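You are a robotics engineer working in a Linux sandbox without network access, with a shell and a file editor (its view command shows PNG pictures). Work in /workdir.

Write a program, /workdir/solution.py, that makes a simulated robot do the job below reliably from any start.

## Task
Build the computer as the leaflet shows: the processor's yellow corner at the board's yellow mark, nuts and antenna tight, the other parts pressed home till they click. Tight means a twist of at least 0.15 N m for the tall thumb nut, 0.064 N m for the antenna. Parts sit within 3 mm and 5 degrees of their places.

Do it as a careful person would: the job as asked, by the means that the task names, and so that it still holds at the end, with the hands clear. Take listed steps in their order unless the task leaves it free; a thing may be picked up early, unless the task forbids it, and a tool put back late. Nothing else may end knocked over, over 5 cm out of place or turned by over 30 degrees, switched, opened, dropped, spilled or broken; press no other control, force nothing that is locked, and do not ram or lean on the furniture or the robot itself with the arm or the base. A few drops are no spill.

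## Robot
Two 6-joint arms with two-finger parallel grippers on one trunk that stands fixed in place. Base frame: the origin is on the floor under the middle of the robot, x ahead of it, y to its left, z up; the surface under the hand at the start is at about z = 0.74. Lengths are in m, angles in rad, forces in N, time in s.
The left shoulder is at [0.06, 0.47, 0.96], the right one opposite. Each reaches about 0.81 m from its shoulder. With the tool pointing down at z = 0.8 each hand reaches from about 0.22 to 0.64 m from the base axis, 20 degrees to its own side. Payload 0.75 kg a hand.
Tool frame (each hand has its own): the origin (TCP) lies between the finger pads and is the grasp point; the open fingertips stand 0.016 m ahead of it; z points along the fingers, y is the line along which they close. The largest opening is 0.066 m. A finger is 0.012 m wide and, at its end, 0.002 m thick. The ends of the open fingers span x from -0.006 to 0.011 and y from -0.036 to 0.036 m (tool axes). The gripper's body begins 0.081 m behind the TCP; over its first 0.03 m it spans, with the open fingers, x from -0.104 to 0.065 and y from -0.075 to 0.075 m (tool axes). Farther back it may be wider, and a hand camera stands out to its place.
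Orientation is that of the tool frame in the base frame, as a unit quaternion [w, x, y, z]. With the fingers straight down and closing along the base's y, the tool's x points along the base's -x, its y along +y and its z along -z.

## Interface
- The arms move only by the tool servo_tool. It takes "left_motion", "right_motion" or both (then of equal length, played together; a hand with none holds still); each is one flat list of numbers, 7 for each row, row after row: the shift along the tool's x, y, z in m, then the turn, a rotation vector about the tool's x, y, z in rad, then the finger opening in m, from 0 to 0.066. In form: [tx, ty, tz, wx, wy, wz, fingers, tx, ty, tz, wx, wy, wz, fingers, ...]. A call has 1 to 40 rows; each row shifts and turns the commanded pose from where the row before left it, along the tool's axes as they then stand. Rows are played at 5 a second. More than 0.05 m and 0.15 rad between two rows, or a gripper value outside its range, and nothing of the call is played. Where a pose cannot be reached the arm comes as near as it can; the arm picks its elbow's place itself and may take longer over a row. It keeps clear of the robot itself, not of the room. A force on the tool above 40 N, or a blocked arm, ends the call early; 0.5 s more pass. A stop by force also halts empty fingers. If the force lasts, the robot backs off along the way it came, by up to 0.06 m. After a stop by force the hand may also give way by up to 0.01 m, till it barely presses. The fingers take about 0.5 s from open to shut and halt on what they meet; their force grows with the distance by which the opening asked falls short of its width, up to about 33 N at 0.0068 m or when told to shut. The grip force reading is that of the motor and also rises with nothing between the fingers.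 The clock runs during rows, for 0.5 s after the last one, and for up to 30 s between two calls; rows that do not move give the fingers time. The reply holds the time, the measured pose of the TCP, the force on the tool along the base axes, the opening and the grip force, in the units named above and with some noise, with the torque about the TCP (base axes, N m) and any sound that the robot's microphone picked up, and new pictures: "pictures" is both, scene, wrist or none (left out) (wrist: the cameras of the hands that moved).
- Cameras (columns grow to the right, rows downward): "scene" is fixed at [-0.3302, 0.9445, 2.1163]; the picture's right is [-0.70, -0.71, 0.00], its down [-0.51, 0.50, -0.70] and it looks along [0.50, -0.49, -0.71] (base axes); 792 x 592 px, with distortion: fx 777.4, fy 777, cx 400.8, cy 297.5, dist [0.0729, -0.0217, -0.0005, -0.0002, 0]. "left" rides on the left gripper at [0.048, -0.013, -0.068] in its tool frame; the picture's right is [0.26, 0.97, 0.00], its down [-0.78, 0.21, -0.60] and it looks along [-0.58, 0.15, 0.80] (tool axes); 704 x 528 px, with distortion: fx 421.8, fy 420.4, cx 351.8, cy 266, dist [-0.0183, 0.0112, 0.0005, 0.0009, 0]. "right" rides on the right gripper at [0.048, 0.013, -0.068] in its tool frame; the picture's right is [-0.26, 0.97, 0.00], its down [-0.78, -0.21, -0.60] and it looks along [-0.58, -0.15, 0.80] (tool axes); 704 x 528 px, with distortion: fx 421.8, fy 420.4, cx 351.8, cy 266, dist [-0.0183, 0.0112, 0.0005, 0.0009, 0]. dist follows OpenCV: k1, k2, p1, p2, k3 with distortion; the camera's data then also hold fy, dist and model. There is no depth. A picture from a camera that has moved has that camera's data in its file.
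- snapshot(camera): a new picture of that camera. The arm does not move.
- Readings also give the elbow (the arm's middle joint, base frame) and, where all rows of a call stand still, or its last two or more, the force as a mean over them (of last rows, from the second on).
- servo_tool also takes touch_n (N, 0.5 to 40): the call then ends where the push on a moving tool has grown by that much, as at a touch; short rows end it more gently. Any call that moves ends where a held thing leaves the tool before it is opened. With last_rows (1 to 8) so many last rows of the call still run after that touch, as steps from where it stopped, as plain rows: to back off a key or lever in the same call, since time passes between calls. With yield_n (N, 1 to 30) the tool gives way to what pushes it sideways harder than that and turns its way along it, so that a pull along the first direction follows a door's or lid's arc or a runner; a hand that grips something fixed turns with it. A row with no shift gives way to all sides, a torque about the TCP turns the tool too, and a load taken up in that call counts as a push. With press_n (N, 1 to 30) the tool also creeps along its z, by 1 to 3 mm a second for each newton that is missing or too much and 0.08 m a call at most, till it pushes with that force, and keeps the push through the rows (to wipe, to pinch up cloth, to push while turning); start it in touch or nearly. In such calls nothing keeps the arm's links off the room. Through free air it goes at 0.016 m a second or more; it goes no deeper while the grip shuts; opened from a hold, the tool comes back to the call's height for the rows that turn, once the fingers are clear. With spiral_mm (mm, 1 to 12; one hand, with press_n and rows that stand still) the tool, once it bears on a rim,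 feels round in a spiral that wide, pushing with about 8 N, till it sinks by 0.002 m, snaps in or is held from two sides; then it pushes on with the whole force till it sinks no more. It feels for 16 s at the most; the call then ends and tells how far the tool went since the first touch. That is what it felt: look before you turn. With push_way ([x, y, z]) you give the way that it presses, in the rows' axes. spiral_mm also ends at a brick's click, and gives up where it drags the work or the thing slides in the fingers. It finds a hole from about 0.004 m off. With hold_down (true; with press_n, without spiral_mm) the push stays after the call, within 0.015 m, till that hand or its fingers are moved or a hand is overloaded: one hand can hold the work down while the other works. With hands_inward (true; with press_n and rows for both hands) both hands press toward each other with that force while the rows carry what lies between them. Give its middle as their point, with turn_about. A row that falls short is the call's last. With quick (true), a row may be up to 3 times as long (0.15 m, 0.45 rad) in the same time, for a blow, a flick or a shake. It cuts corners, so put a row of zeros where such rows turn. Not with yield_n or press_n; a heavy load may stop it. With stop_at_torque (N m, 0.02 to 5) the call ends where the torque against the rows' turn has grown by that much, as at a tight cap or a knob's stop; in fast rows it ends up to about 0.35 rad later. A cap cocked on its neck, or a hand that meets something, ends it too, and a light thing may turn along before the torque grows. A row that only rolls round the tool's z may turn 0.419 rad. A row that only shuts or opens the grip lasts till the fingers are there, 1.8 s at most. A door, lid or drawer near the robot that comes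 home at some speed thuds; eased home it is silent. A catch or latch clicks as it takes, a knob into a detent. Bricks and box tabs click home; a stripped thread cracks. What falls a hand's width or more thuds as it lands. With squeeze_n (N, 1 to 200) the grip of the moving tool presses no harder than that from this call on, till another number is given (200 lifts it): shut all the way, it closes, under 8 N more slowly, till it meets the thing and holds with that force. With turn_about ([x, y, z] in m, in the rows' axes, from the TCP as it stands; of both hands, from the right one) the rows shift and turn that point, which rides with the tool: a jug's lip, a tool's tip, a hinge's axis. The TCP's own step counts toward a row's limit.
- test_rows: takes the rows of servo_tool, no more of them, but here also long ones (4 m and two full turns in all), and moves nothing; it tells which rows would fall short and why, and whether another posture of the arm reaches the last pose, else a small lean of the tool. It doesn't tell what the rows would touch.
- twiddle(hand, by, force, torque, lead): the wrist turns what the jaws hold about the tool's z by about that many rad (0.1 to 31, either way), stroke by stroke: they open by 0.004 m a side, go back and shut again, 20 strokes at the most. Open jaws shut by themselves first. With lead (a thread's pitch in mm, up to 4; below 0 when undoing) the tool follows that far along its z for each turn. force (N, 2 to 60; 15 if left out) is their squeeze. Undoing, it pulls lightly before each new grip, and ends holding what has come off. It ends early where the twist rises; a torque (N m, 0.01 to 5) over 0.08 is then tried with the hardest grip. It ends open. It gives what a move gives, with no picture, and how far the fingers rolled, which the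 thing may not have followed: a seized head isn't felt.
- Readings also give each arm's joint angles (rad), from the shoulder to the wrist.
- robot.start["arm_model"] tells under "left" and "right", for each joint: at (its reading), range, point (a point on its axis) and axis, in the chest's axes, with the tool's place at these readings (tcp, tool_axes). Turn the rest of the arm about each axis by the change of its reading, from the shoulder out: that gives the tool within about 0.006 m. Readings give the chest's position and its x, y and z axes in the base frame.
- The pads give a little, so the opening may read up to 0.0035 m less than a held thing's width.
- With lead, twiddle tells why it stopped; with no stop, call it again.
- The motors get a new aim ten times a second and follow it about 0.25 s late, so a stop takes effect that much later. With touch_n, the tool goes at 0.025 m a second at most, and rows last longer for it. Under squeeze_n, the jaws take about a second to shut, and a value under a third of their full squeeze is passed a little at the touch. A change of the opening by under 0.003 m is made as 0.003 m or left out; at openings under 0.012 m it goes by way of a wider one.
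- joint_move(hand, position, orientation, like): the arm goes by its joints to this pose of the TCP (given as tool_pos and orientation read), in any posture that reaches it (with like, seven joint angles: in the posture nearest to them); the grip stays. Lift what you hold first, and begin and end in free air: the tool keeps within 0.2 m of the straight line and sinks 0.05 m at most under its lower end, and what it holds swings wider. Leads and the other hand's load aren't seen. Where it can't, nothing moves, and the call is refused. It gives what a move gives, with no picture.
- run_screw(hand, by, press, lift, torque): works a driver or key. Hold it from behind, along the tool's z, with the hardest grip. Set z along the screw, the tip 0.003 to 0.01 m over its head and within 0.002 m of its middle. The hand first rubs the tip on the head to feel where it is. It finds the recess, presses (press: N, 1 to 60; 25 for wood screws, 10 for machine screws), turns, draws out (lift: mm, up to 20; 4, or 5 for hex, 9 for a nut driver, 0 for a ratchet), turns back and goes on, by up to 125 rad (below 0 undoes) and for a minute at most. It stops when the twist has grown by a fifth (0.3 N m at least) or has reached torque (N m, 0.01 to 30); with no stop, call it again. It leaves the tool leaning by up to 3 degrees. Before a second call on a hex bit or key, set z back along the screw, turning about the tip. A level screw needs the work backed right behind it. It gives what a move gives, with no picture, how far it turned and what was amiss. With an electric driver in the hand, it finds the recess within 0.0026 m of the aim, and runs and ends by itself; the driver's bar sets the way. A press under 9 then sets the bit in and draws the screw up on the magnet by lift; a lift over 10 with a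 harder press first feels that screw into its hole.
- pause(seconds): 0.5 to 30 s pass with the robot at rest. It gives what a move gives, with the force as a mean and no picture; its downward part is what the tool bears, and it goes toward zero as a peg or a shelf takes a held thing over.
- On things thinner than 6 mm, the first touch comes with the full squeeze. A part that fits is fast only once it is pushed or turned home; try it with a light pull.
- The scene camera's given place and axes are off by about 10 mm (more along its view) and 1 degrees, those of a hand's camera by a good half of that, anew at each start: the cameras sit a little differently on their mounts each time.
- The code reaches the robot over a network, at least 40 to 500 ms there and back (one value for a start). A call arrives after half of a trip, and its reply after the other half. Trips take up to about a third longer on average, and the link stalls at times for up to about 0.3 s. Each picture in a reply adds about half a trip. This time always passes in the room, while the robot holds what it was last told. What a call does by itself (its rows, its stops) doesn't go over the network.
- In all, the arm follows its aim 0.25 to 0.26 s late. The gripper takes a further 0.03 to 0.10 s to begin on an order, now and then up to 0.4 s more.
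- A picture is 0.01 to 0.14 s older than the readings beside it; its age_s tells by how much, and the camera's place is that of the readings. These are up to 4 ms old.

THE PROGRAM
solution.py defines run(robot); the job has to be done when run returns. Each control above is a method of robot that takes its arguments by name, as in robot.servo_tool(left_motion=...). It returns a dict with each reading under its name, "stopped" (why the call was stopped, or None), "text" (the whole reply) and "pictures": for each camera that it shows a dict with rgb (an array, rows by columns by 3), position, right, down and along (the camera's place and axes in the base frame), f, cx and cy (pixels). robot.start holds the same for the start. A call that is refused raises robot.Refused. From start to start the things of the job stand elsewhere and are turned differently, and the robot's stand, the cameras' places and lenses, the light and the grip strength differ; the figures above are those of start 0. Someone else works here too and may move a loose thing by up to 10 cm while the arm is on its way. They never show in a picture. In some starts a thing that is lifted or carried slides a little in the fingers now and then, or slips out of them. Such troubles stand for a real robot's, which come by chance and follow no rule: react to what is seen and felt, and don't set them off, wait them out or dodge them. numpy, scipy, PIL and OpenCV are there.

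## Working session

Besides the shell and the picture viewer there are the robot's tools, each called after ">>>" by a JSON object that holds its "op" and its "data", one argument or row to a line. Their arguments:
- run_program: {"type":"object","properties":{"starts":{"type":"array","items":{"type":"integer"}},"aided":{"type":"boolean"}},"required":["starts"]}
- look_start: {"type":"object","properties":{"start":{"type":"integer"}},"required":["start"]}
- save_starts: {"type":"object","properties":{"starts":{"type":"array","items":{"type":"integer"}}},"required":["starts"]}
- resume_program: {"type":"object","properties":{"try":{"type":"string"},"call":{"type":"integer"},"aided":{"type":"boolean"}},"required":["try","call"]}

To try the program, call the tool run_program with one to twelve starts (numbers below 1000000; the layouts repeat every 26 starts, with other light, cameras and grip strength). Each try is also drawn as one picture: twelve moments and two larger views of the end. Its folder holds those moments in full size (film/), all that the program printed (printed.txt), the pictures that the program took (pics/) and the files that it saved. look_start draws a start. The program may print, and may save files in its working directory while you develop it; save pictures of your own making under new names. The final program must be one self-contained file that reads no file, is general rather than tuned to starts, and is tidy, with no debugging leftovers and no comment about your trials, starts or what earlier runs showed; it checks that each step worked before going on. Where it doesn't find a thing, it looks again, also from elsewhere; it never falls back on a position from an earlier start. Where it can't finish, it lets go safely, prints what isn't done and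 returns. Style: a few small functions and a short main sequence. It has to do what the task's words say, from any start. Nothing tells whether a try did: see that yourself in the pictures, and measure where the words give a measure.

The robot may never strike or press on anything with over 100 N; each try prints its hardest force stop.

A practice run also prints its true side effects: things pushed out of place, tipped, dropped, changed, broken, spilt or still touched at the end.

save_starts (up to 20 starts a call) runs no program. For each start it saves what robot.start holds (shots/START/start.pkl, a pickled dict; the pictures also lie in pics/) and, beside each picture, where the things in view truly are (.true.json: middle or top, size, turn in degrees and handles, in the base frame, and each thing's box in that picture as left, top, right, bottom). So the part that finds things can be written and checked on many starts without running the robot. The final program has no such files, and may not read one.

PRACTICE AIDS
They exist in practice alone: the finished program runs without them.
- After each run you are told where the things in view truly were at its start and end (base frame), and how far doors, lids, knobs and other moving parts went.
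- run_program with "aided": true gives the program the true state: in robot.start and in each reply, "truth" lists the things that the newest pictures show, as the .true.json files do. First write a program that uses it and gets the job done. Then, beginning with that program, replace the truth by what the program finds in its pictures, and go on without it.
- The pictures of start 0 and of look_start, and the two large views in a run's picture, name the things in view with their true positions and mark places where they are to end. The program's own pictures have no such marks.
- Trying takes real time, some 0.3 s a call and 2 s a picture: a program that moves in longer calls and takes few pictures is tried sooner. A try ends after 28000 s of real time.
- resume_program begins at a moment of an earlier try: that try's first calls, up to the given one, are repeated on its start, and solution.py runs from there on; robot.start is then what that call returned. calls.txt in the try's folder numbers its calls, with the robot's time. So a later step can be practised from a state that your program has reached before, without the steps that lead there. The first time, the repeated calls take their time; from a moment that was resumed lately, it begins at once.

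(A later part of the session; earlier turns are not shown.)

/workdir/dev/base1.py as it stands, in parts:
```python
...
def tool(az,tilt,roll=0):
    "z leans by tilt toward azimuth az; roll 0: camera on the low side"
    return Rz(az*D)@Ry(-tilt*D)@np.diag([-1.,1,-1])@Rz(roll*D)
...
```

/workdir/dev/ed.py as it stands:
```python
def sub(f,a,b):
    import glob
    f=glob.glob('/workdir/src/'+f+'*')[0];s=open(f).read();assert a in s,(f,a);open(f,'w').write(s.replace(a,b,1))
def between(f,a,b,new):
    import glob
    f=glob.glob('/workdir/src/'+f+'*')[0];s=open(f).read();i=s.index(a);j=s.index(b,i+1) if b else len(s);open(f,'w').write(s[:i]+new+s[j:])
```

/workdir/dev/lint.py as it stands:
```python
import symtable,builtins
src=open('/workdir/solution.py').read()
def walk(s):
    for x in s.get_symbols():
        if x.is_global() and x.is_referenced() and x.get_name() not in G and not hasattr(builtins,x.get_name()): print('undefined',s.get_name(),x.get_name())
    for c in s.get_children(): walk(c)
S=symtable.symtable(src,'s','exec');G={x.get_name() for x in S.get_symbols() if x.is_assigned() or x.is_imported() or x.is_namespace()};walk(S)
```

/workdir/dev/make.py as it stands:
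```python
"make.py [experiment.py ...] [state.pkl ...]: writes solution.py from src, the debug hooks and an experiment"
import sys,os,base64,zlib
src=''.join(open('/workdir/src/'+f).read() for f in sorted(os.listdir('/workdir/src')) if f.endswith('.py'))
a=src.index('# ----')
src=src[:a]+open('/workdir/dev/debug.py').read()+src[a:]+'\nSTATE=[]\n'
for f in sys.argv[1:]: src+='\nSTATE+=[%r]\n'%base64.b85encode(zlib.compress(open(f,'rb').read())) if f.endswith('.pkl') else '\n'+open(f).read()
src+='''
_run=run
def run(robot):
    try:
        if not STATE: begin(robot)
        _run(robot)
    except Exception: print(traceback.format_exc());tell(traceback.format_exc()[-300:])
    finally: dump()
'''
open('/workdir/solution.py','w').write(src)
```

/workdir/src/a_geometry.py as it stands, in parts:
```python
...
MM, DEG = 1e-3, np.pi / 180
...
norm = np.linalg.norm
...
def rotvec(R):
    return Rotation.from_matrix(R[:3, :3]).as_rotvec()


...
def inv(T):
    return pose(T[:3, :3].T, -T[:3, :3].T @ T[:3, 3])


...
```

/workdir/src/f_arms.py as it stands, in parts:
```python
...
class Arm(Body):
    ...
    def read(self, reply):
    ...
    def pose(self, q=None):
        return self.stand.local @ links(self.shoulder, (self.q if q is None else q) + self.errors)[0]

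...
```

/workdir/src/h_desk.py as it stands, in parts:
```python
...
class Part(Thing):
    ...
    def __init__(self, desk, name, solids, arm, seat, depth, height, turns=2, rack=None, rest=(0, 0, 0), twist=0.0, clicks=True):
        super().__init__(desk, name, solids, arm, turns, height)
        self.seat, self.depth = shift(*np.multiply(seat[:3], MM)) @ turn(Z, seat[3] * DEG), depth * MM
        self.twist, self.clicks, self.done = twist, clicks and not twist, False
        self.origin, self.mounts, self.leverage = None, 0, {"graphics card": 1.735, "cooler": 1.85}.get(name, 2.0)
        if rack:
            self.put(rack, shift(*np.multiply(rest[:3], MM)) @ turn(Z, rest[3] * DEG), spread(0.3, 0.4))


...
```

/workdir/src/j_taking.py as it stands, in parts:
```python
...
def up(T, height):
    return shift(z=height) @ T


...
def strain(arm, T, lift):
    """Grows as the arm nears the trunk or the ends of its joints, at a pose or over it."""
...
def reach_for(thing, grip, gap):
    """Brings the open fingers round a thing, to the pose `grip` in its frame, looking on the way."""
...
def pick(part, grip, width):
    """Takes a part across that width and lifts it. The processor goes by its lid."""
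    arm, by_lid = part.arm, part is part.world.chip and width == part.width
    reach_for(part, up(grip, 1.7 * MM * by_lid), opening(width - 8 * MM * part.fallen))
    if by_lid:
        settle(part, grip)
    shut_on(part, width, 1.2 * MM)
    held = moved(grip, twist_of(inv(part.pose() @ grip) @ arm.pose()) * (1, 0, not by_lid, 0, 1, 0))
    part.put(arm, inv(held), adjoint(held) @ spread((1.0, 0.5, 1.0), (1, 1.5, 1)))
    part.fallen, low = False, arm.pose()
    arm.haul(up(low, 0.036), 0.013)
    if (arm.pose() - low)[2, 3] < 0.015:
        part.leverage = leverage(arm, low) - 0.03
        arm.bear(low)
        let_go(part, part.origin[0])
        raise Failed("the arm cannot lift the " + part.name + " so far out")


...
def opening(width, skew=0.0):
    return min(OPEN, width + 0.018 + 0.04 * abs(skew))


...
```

```bash
cd /workdir && cat src/k_* src/l_*; echo ------; cat dev/xa.py; echo ------; cat dev/xg.py; echo -----; cat dev/xd.py; echo ----; cat dev/final.py
```

```text
# ---------------------------------------------------------------- putting parts in

PITCH, FRICTION = 1 * MM, 0.06


def over(part, height):
    """The tool's pose with the part that far over its seat."""
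    return up(part.world.board.pose() @ part.seat, height) @ inv(part.local)


def offset(part):
    return inv(part.world.board.pose() @ part.seat) @ part.pose()


def inspect(part):
    """Looks at a part and the board with both hands' cameras; gives the part's height over its seat."""
    desk = part.world
    before = offset(part)
    views = desk.views(*[arm for arm in (desk.other(part.arm), part.arm) if arm is part.arm or norm((arm.pose() - part.pose())[:3, 3]) < 0.3])
    if not desk.fit(desk.board, *views):
        raise Lost(desk.board)
    share = desk.fit(part, *views)
    DEBUG_SEEN(part, part.seat, before, share)
    if not share:
        raise Failed("I have lost sight of the " + part.name)
    return offset(part)[2, 3]


def askew(part):
    return norm(offset(part)[:2, 3]) > 3 * MM or offset(part)[2, 2] < np.cos(7 * DEG)


def inside(part):
    """Tells whether a part that was set down has gone below the rim of its seat."""
    height, aside = inspect(part), norm(offset(part)[:2, 3])
    if part.depth > 4 * MM:
        return height < part.depth - 1.5 * MM and not askew(part)
    return height < part.depth - 1.2 * MM and not askew(part) or part.clicks and aside < 0.8 * MM or part.world.clicked


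def enter(part, attempt):
    """Lines the held part up with its seat and lowers it in; where it lands on the rim, feels for the way in."""
    arm, foot = part.arm, part.local[:3, 3]
    arm.glide(over(part, part.depth + 0.004), 0.006)
    for height in (2.5 * MM, 1.5 * MM):
        inspect(part)
        arm.steer(over(part, part.depth + height), foot, 0.35 * MM, 0.8 * MM)
    arm.bear(over(part, max(0, part.depth - 5 * MM)), 3, foot)
    if inside(part):
        return True
    if norm(offset(part)[:2, 3]) > 2 * MM or part is part.world.chip or not attempt and not part.clicks:
        return False
    arm.feel_about(2 + attempt / 3)
    return inside(part)


def press(part):
    """Pushes a part down its seat, and harder and harder till it clicks; tells whether it is home."""
    arm, foot = part.arm, part.local[:3, 3]
    for _ in range(6):
        if offset(part)[2, 3] > 7 * MM:
            arm.bear(over(part, offset(part)[2, 3] - 5 * MM), 4, foot)
            inspect(part)
    if offset(part)[2, 3] > 8.5 * MM:
        return False
    for force in (5, 11, 17, 22, 27, 32) if part.clicks else [5]:
        if not part.world.clicked:
            arm.bear(over(part, 0), force, foot)
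            st("press %d" % force, arm)
    return part.world.clicked if part.clicks else inspect(part) < 1.5 * MM


def regrip(part):
    """Opens, winds the wrist back and grips a screwed part again, round its axis."""
    arm, top = part.arm, part.pose() @ shift(z=part.height + TIP[2]) @ pointing(0)

    def centre(within):
        arm.steer(top @ turn(Z, yaw_of(inv(top) @ arm.pose())) @ shift(-MM), TIP * Z, within, 1.6 * within)

    arm.bear(arm.pose())
    arm.fingers(part.width + 0.01)
    centre(2.5 * MM)
    arm.roll(-2.7, rest=1)
    centre(0.6 * MM)
    arm.fingers(0)


def tighten(part):
    """Turns on in small steps; tells whether the wrist felt more than the twist that is needed."""
    arm, felt = part.arm, [0.0, 0.0]
    while len(felt) < 12 and sorted(felt)[-2] < 1.2 * part.twist + FRICTION and arm.gap > part.width - 3 * MM:
        reply = arm.roll(arm.q[5] + arm.lag[5] + 0.45 * part.twist, rest=3, touching=True)
        felt.append(-links(arm.shoulder, arm.q)[0][:3, 2] @ reply[arm.name + "_torque"])
    DEBUG_SAY("twists", np.round(felt, 2), arm.gap)
    return sorted(felt)[-2] > part.twist + FRICTION


def screw(part):
    """Runs a part down its thread, stroke by stroke and slowly toward the end, until the wrist feels the twist that it needs."""
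    arm, height, stalled, limit = part.arm, offset(part)[2, 3], False, max(0.7 * part.twist, 0.07)
    park(arm.world.other(arm))
    for _ in range(20):
        part.put(arm.world.board, up(part.seat, height), spread(0.5, 0.5))
        regrip(part)
        start, reply = arm.q[5], arm.roll(2.7, 0.145 if stalled or height < 2 * MM else 0.4, stop_at_torque=limit, rest=1)
        height = max(0.0, height - (arm.q[5] - start) / (2 * np.pi) * PITCH)
        DEBUG_SAY("stroke", arm.q[5] - start, height, arm.gap, true_of(arm.world, part)[:1])
        tight = reply["stopped"] and stalled and arm.q[5] - start < 2 and (limit > part.twist or tighten(part))
        if arm.gap < part.width - 4 * MM:
            raise Failed("the fingers have slipped off the " + part.name)
        if tight:
            return part.put(arm.world.board, part.seat, spread(0.5, 0.5))
        stalled = bool(reply["stopped"])
    raise Failed("the " + part.name + " does not get tight")


def let_go(part, onto):
    arm = part.arm
    arm.bear(arm.pose())
    hang(part, onto, spread(0.7, 1))
    arm.fingers(max(part.width, arm.gap) + 0.012)
    arm.glide(up(arm.pose(), part.summit() - apply(arm.pose(), TIP)[2] + 0.02))


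def put_back(part):
    """Sets a held part down where it came from."""
    arm, desk, (parent, local) = part.arm, part.world, part.origin
    travel(arm, up(parent.pose() @ local @ inv(part.local), 0.04))
    if parent is not desk.top:
        desk.fit(parent, *desk.views(arm))
    place = parent.pose() @ local @ inv(part.local)
    arm.steer(up(place, 0.025), part.local[:3, 3])
    arm.bear(place, 2, part.local[:3, 3])
    if (arm.pose() - place)[2, 3] > 4 * MM:
        arm.feel_about(3)
    let_go(part, parent)


def any_grips(part):
    """Grips from all round a fallen part, just clear of what it lies on, with their cost and the width held."""
    arm, T, top = part.arm, part.pose(), part.shape.high[2]
    floor = apply(T, part.shape.corners)[:, 2].min()
    for height, heading in itertools.product((min(part.height + PAD, 0.87 * top), 0.4 * top), np.arange(0, 360, 90 if part.turns else 15) * DEG):
        width = np.ptp(part.section(height - PAD, height + PAD) @ rot(Z * heading)[:, 1])
        clearance = Clearance(arm, [part], opening(width - 8 * MM))
        for angle in np.arange(-180, 180, 5) * DEG if width < OPEN - 3 * MM else ():
            tool = T @ shift(z=height) @ pointing(heading, angle) @ shift(z=PAD - TIP[2])
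            tips = apply(tool, [TIP + (x, y, 0) for x in (-7.5 * MM, 7 * MM) for y in (-width / 2, width / 2)])
            tool = up(tool, max(0, floor + 0.5 * MM - tips[:, 2].min()))
            room = clearance(arm.angles(tool)) if from_above(tool) and arm.reaches(tool) else -1
            if room > -4 * MM:
                yield strain(arm, tool, 0.05) + 2 * tool[2, 1] ** 2 + 0.3 * tool[2, 2] - 1000 * min(room, 0), inv(T) @ tool, width


def turn_over(part):
    """Takes a fallen part anyhow and sets it down on a free spot, as nearly upright as the hand can; tells whether it could."""
    arm, room = part.arm, Clearance(part.arm, [part], OPEN)
    spots = [on_table(x, y * arm.sign, 0) for x in np.arange(0.32, 0.56, 0.02) for y in np.arange(0.1, 0.52, 0.02)]
    spot = max(spots, key=lambda T: min(elbow_room(part, T), 0.07) - 0.15 * norm(T[:2, 3] - (0.44, 0.32 * arm.sign)))
    downs = [up(spot, 0.03) @ pointing(heading * DEG, lean * DEG) for heading in range(0, 360, 30) for lean in range(-50, 61, 5)]
    downs = [(strain(arm, T, 0.05), T) for T in downs]
    options = [(cost + more + 8 * tilt_of(T @ inv(grip)), grip, width, T @ inv(grip)) for cost, grip, width in any_grips(part) for more, T in downs]
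    for cost, grip, width, place in sorted(options, key=lambda option: option[0]):
        place = up(place, TABLE_Z - apply(place, part.shape.corners)[:, 2].min())
        if cost < np.inf and arm.reaches(place @ grip) and room(arm.angles(place @ grip)) > 0:
            DEBUG_SAY("turn over", cost, show(part.pose() @ grip), "width", width, "to", show(place), tilt_of(place) / DEG, show(place @ grip))
            part.origin = part.world.top, place
            pick(part, grip, width)
            put_back(part)
            find_fallen(part)
            return True


def mount(part):
    """Carries the held part to its seat and, with the other hand's camera watching, puts it in."""
    arm, desk = part.arm, part.world
    part.mounts += 1
    travel(arm, over(part, part.depth + 0.032))
    watch(desk.other(arm), part, up(desk.board.pose() @ part.seat, part.depth), 5 * (part.mounts - 1))
    inspect(part)
    desk.clicked = False
    if not any(enter(part, attempt) and (part.twist or press(part)) for attempt in range(5)):
        raise Failed("the " + part.name + " does not go in")


def check(part):
    """Looks whether a part has stayed in its seat after the fingers let go."""
    part.done = False
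    if inspect(part) > 2.6 * MM or askew(part):
        raise Failed("the " + part.name + " does not sit right")
    part.done = True


# ---------------------------------------------------------------- the job

def fetch(part):
    """Takes a part up; one that is already on its thread is only reached for."""
    for _ in range(3 * part.fallen):
        if plan(part) or not turn_over(part):
            break
    if part.pose()[2, 2] > 0.99:
        bring_near(part)
    found = plan(part)
    if not found:
        raise Lost(part.root(), "I cannot reach the ")
    grip, part.seat = found
    DEBUG_SAY("plan", show(grip @ turn(Y, np.pi)), yaw_of(part.seat) / DEG, *[part.arm.angles(T @ grip).round(2) for T in (part.pose(), part.world.board.pose() @ part.seat)])
    if part.twist and part.parent is part.world.board:
        return reach_for(part, grip, opening(part.width))
    part.origin = part.parent, part.local
    pick(part, grip, part.width)
    DEBUG_KEEP(part.world, "picked", part)


def install(part):
    """Takes a part to its seat and fastens it; if it has twice failed to go in, it is put back and gripped anew."""
    if not part.done:
        park(part.world.other(part.arm))
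        if part.parent is part.arm and part.mounts == 2:
            put_back(part)
        if part.parent is not part.arm:
            fetch(part)
        if part.parent is part.arm:
            mount(part)
        if part.twist:
            screw(part)
        part.done = True
        let_go(part, part.world.board)
    if not part.twist:
        check(part)
    DEBUG_KEEP(part.world, "placed", part)


def withdraw(arm):
    """Stops pushing, opens an empty hand and lifts the hand a little."""
    arm.bear(arm.pose())
    if len(arm.family()) == 1 and arm.gap > EMPTY:
        arm.fingers(min(OPEN, arm.gap + 0.014))
    arm.play(arm.rows_to([raised(arm, arm.q, min(arm.pose()[2, 3] + 0.05, 1.0))], 0.008))


def persist(desk, step, *arguments):
    """Does a step; after a mishap, gets the hands clear, looks again and starts the step anew."""
    mishap = None
    for _ in range(6):
        try:
            for arm in desk.arms if mishap else ():
                withdraw(arm)
            if isinstance(mishap, Lost):
                find_again(mishap.thing)
            return step(*arguments)
        except Failed as error:
            DEBUG_TELL("mishap", error)
            DEBUG_KEEP(desk, "mishap")
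            mishap = error
    raise mishap


def hands_off(desk):
    """Sets a part that is still held down where it came from, and takes the hands out of the way."""
    for arm in desk.arms:
        withdraw(arm)
    for part in desk.held():
        park(desk.other(part.arm))
        put_back(part)
    for arm in desk.arms:
        park(arm)


def build(desk):
    for part in desk.parts:
        DEBUG_SAY("=====", part.name)
        persist(desk, install, part)


def run(robot):
    desk = Desk(robot)
    try:
        for arm in desk.arms:
            persist(desk, calibrate, arm)
        persist(desk, survey, desk)
        DEBUG_KEEP(desk, "surveyed")
        persist(desk, draw_board, desk)
        DEBUG_KEEP(desk, "drawn")
        build(desk)
    except (Failed, Hopeless) as error:
        tell("Stopped:", error)
    try:
        persist(desk, hands_off, desk)
    except (Failed, Hopeless) as error:
        tell("The hands are not clear:", error)
    left = [part.name for part in desk.parts if not part.done]
    tell("Not done: " + ", ".join(left) if left else "The computer is built.")
------
def build(desk):
    for part in desk.parts:
        DEBUG_SAY("=====", part.name)
        try: persist(desk, install, part)
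        except (Failed, Hopeless) as e:
            tell('SKIP',part.name,e)
            if part in desk.parts[:2]: raise
            persist(desk,hands_off,desk)
------
def run(robot):
    desk=restore(robot)
    part=[p for p in desk.parts if not p.done and p.origin][-1]
    try:
        withdraw(part.arm);find_again(part);persist(desk,install,part)
    except (Failed,Hopeless) as e: tell('stop',e)
    persist(desk,hands_off,desk)
-----
WHICH=[0,1,2,3,4]
_mount=mount
def mount(part):
    if getattr(part,'tossed',0)>=1: return _mount(part)
    part.tossed=getattr(part,'tossed',0)+1;arm=part.arm;rng=np.random.default_rng(int(abs(part.pose()[0,3])*1e7))
    path=arm.rows_to(route(arm,arm.angles(over(part,part.depth+0.032)))[1],0.035);n=max(1,int(rng.uniform(.1,.9)*len(path)))
    arm.play(path[:n]);arm.grip=min(OPEN,arm.gap+.012);at=part.pose();arm.play(path[n:n+2],rest=3)
    part.put(arm.world.top,part.pose(),spread(8,8));tell('DROPPED',part.name,show(at)[:3])
    raise Lost(part)
def build(desk):
    for part in [desk.parts[k] for k in WHICH]:
        DEBUG_SAY("=====", part.name)
        try: persist(desk, install, part)
        except (Failed, Hopeless) as e:
            tell('SKIP',part.name,e)
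            if part in desk.parts[:2]: raise
            persist(desk,hands_off,desk)
----
"final.py [out]: writes the program without the debug hooks"
import os,re,sys
src=''.join(open('/workdir/src/'+f).read() for f in sorted(os.listdir('/workdir/src')) if f.endswith('.py'))
src=src.replace('DEBUG_TELL("mishap", error)','print("Trying again:", error)')
out=[l for l in src.split('\n') if not re.match(r'\s*(DEBUG\w*\(|st\(|before = offset\(part\)$)',l)]
src=re.sub(r'\btell\(','print(','\n'.join(out))
assert 'DEBUG' not in src
compile(src,'solution.py','exec')
open(sys.argv[1] if sys.argv[1:] else '/workdir/solution.py','w').write(src)
```

```bash
cd /workdir && cat > /tmp/e.py <<'EOF'
exec(open('/workdir/dev/ed.py').read())
sub('h','''        self.origin, self.mounts, self.leverage = None, 0, {"graphics card": 1.735, "cooler": 1.85}.get(name, 2.0)''',
'''        self.origin, self.mounts, self.misses = None, 0, []
        self.leverage = {"graphics card": 1.735, "cooler": 1.85}.get(name, 2.0)''')
sub('j','''    reach_for(part, up(grip, 1.7 * MM * by_lid), opening(width - 8 * MM * part.fallen))
''','''    part.misses.append(part.pose() @ grip)
    reach_for(part, up(grip, 1.7 * MM * by_lid), opening(width - 8 * MM * part.fallen))
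''')
sub('j','''    part.fallen, low = False, arm.pose()
''','''    part.fallen, part.misses, low = False, [], arm.pose()
''')
sub('k','''                yield strain(arm, tool, 0.05) + 2 * tool[2, 1] ** 2 + 0.3 * tool[2, 2] - 1000 * min(room, 0), inv(T) @ tool, width
''','''                cost = strain(arm, tool, 0.05) + 2 * tool[2, 1] ** 2 + 0.3 * tool[2, 2] - 1000 * min(room, 0)
                yield cost + 3 * sum(norm(rotvec(inv(missed) @ tool)) < 0.35 for missed in part.misses), inv(T) @ tool, width
''')
EOF
python3 /tmp/e.py && python3 dev/lint.py; python3 dev/make.py dev/xa.py; cat dev/debug.py | head -150
```

```text
import pickle, time, traceback
np.set_printoptions(precision=3, suppress=True, linewidth=200)
def F(x): return x
import builtins
def print(*a):
    with open('say.txt','a') as f: builtins.print(*a,file=f)
def tell(*a): print(*a);builtins.print(*a)
class DBG: calls=0; log=[]; fits=[]; steer=False; fit=True; t0=time.process_time(); shots=0; clock=0; say=True; truth={}
def DEBUG_SAY(*a):
    if DBG.say: print('   .',*[round(float(x),4) if isinstance(x,(float,np.floating)) else x for x in a])
def DEBUG_STEER(arm,e):
    if DBG.steer: print('   steer',(e[:3]*1e3).round(1),(e[3:]/DEG).round(1),((arm.q-getattr(arm,'q0',arm.q))*1e3).round(),(arm.lag*1e3).round());arm.q0=arm.q
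def DEBUG_CALL(desk,name,args,reply):
    DBG.calls+=1;DBG.clock=reply.get('clock');DBG.shots+=len(reply.get('pictures') or {})
    known=('clock','left_','right_','left joints','right joints','chest')
    extra=[l for l in reply['text'].split('\n') if l and not l.startswith(known)]
    DBG.truth.update({(x['name'],tuple(x['centre'])):(DBG.calls,x) for x in things(reply)});extra=[l for l in extra if not l.startswith(('truth','stops so far')) and l!='heard: fake click' and l!=reply['stopped']]
    if extra or reply['stopped']: print('  !',DBG.calls,name,{k:v for k,v in args.items() if 'motion' not in k},reply['stopped'],extra)
    DBG.log.append(dict(n=DBG.calls,name=name,args=args,r={k:v for k,v in reply.items() if k!='pictures'},q=[a.q for a in desk.arms],lag=[a.lag for a in desk.arms],err=[a.errors for a in desk.arms]))
def DEBUG(view,scene,body,share,count,u):
    if not hasattr(view,'n'): view.n=DBG.calls
    if DBG.fit: print('   .','fit',view.n,view.camera.name,body.name,round(share,2),count,'u',round(norm(u),1),(twist_of(inv(body.pose())@scene[0][1])/np.repeat([MM,DEG],3)).round(1))
    DBG.fits.append(dict(n=view.n,cam=view.camera.name,name=body.name,T=view.T,B=scene[0][1],share=share,count=count))
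    if getattr(DBG,'draw',True):
        im=np.clip(view.rgb[...,::-1],0,255).astype(np.uint8).copy();e=Edges(view,scene,5,1500)
        if e.count:
            px,_=e.flow(view,inv(view.T)@scene[0][1]);d,g=e.match(view,px,2.5)
            for p,dd,gg in zip(px,d,g): cv2.circle(im,tuple(int(v) for v in np.round(p*16)),12,(0,255,255) if gg>.4 and abs(dd)<.8 else (255,0,255) if gg>.4 else (0,0,255),-1,cv2.LINE_AA,4)
        cv2.putText(im,f'{view.n} {view.camera.name} {body.name} {share:.2f} {count}',(4,520),0,.6,(0,255,0),2)
        cv2.imwrite(f'f{view.n:04d}_{len(DBG.fits):03d}_{body.name.replace(" ","_")}.jpg',im,[1,88])
def dump(): pickle.dump(dict(log=DBG.log,fits=DBG.fits),open('log.pkl','wb'));tell('calls',DBG.calls,'pictures',DBG.shots,'clock',DBG.clock,'cpu',round(time.process_time()-DBG.t0))
def keep(desk,tag=''):
    B=desk.bodies;plain=lambda v:v is None or isinstance(v,(int,float,bool,np.ndarray,np.floating))
    skip=('section','depth','height','width','turns','sign','lie','twist','clicks')
    st=dict(start=DBG.start,calls=DBG.calls,cov=desk.cov,gains={B.index(k):v for k,v in desk.gains.items()},
      bodies=[(b.parent and B.index(b.parent),{k:v for k,v in vars(b).items() if plain(v) and k not in skip and k not in('parent','shape')}) for b in B])
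    for b,(p,d) in zip(B,st['bodies']):
        if getattr(b,'origin',None): d['origin']=(B.index(b.origin[0]),b.origin[1])
    pickle.dump(st,open(f'k{DBG.calls}.pkl','wb'));print('== kept',DBG.calls,tag,'t',DBG.clock)
def restore(robot):
    import base64,zlib,types
    now=np.abs([np.array(robot.start[a+'_joint angles'])[[0,1,3,4,5,6]] for a in ('left','right')])
    st=min([pickle.loads(zlib.decompress(base64.b85decode(x))) for x in STATE],key=lambda st:norm(now-np.abs([d['q'] for p,d in st['bodies'] if 'q' in d])))
    DBG.start=st['start'];DBG.calls=st['calls']+(st['calls']==62)
    desk=Desk(types.SimpleNamespace(start=st['start']));desk.robot=robot;B=desk.bodies;desk.cov=st['cov'][:len(desk.cov),:len(desk.cov)].copy();desk.gains={B[k]:v for k,v in st['gains'].items()}
    for b,(p,d) in zip(B,st['bodies']): b.parent=None if p is None else B[p];vars(b).update(d)
    for b in desk.parts:
        if b.origin is not None: b.origin=(B[b.origin[0]],b.origin[1]) if isinstance(b.origin,tuple) else (desk.top,b.origin)
    for a in desk.arms: a.shape=Shape(hand(a.gap));desk.lenses[a.camera]=View({**st['start']['pictures'][a.name],'rgb':np.zeros((528,704,3))},np.eye(4))
    return desk
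def begin(robot):
    DBG.start={**{k:v for k,v in robot.start.items() if k!='truth'},'pictures':{c:{k:v for k,v in p.items() if k!='rgb'} for c,p in robot.start['pictures'].items()}}
def show(T): return (twist_of(T)/np.repeat([MM,DEG],3)).round(1)
def st(tag,arm): print(tag,'#',DBG.calls,'p',(arm.pose()[:3,3]*1e3).round(1),'lag',(arm.lag*1e3).round(),'F',arm.force,'gap',round(arm.gap*1e3,1))
def DEBUG_SNAP(r): DBG.calls+=1;return r
def things(r):
    t=r.get('truth') or [];return t['things'] if isinstance(t,dict) else t
def true_of(desk,part):
    c=apply(part.pose(),(part.shape.low+part.shape.high)/2);g=[x for n,x in DBG.truth.values() if part.name.split()[-1] in x['name'] and n>=DBG.calls-1]
    if not g: return '',''
    x=min(g,key=lambda x:norm(c-x['centre']));return 'true z %.0f'%(x['foot_top_z'][0]*1e3-740),((c-x['centre'])*1e3).round(1),x['tilt']
def DEBUG_SEEN(part,seat,before,shares): print('  >',DBG.calls,show(before),show(offset(part)),np.round(shares,2),'F',part.arm.force,*true_of(part.world,part))
def DEBUG_KEEP(desk,tag,part=None):
    if part and tag=='placed' and getattr(part,'told',0): return
    if part and tag=='placed': part.told=1
    keep(desk,tag+' '+(part.name if part else ''))
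def census(desk,truth):
    out=[]
    for p in desk.parts:
        if not p.known(): out.append(p.name[:4]+':?');continue
        c=apply(p.pose(),(p.shape.low+p.shape.high)/2);x=min([x for x in truth if p.name in x['name']] or truth,key=lambda x:norm(c-x['centre']))
        out.append('%.0f/%.0f'%(norm((c-x['centre'])[:2])*1e3,wrap(yaw_of(p.pose())-(x['yaw']+90)*DEG,2*np.pi/(p.turns or 360))/DEG))
    return ' '.join(out)
def DEBUG_TELL(*a): tell(DBG.calls,*a)
def DEBUG_FOUND(part): print('   . found',part.name,*((show(part.pose()),round(np.arccos(np.clip(part.pose()[2,2],-1,1))/DEG),*true_of(part.world,part)) if part.known() else ['nothing']))
```

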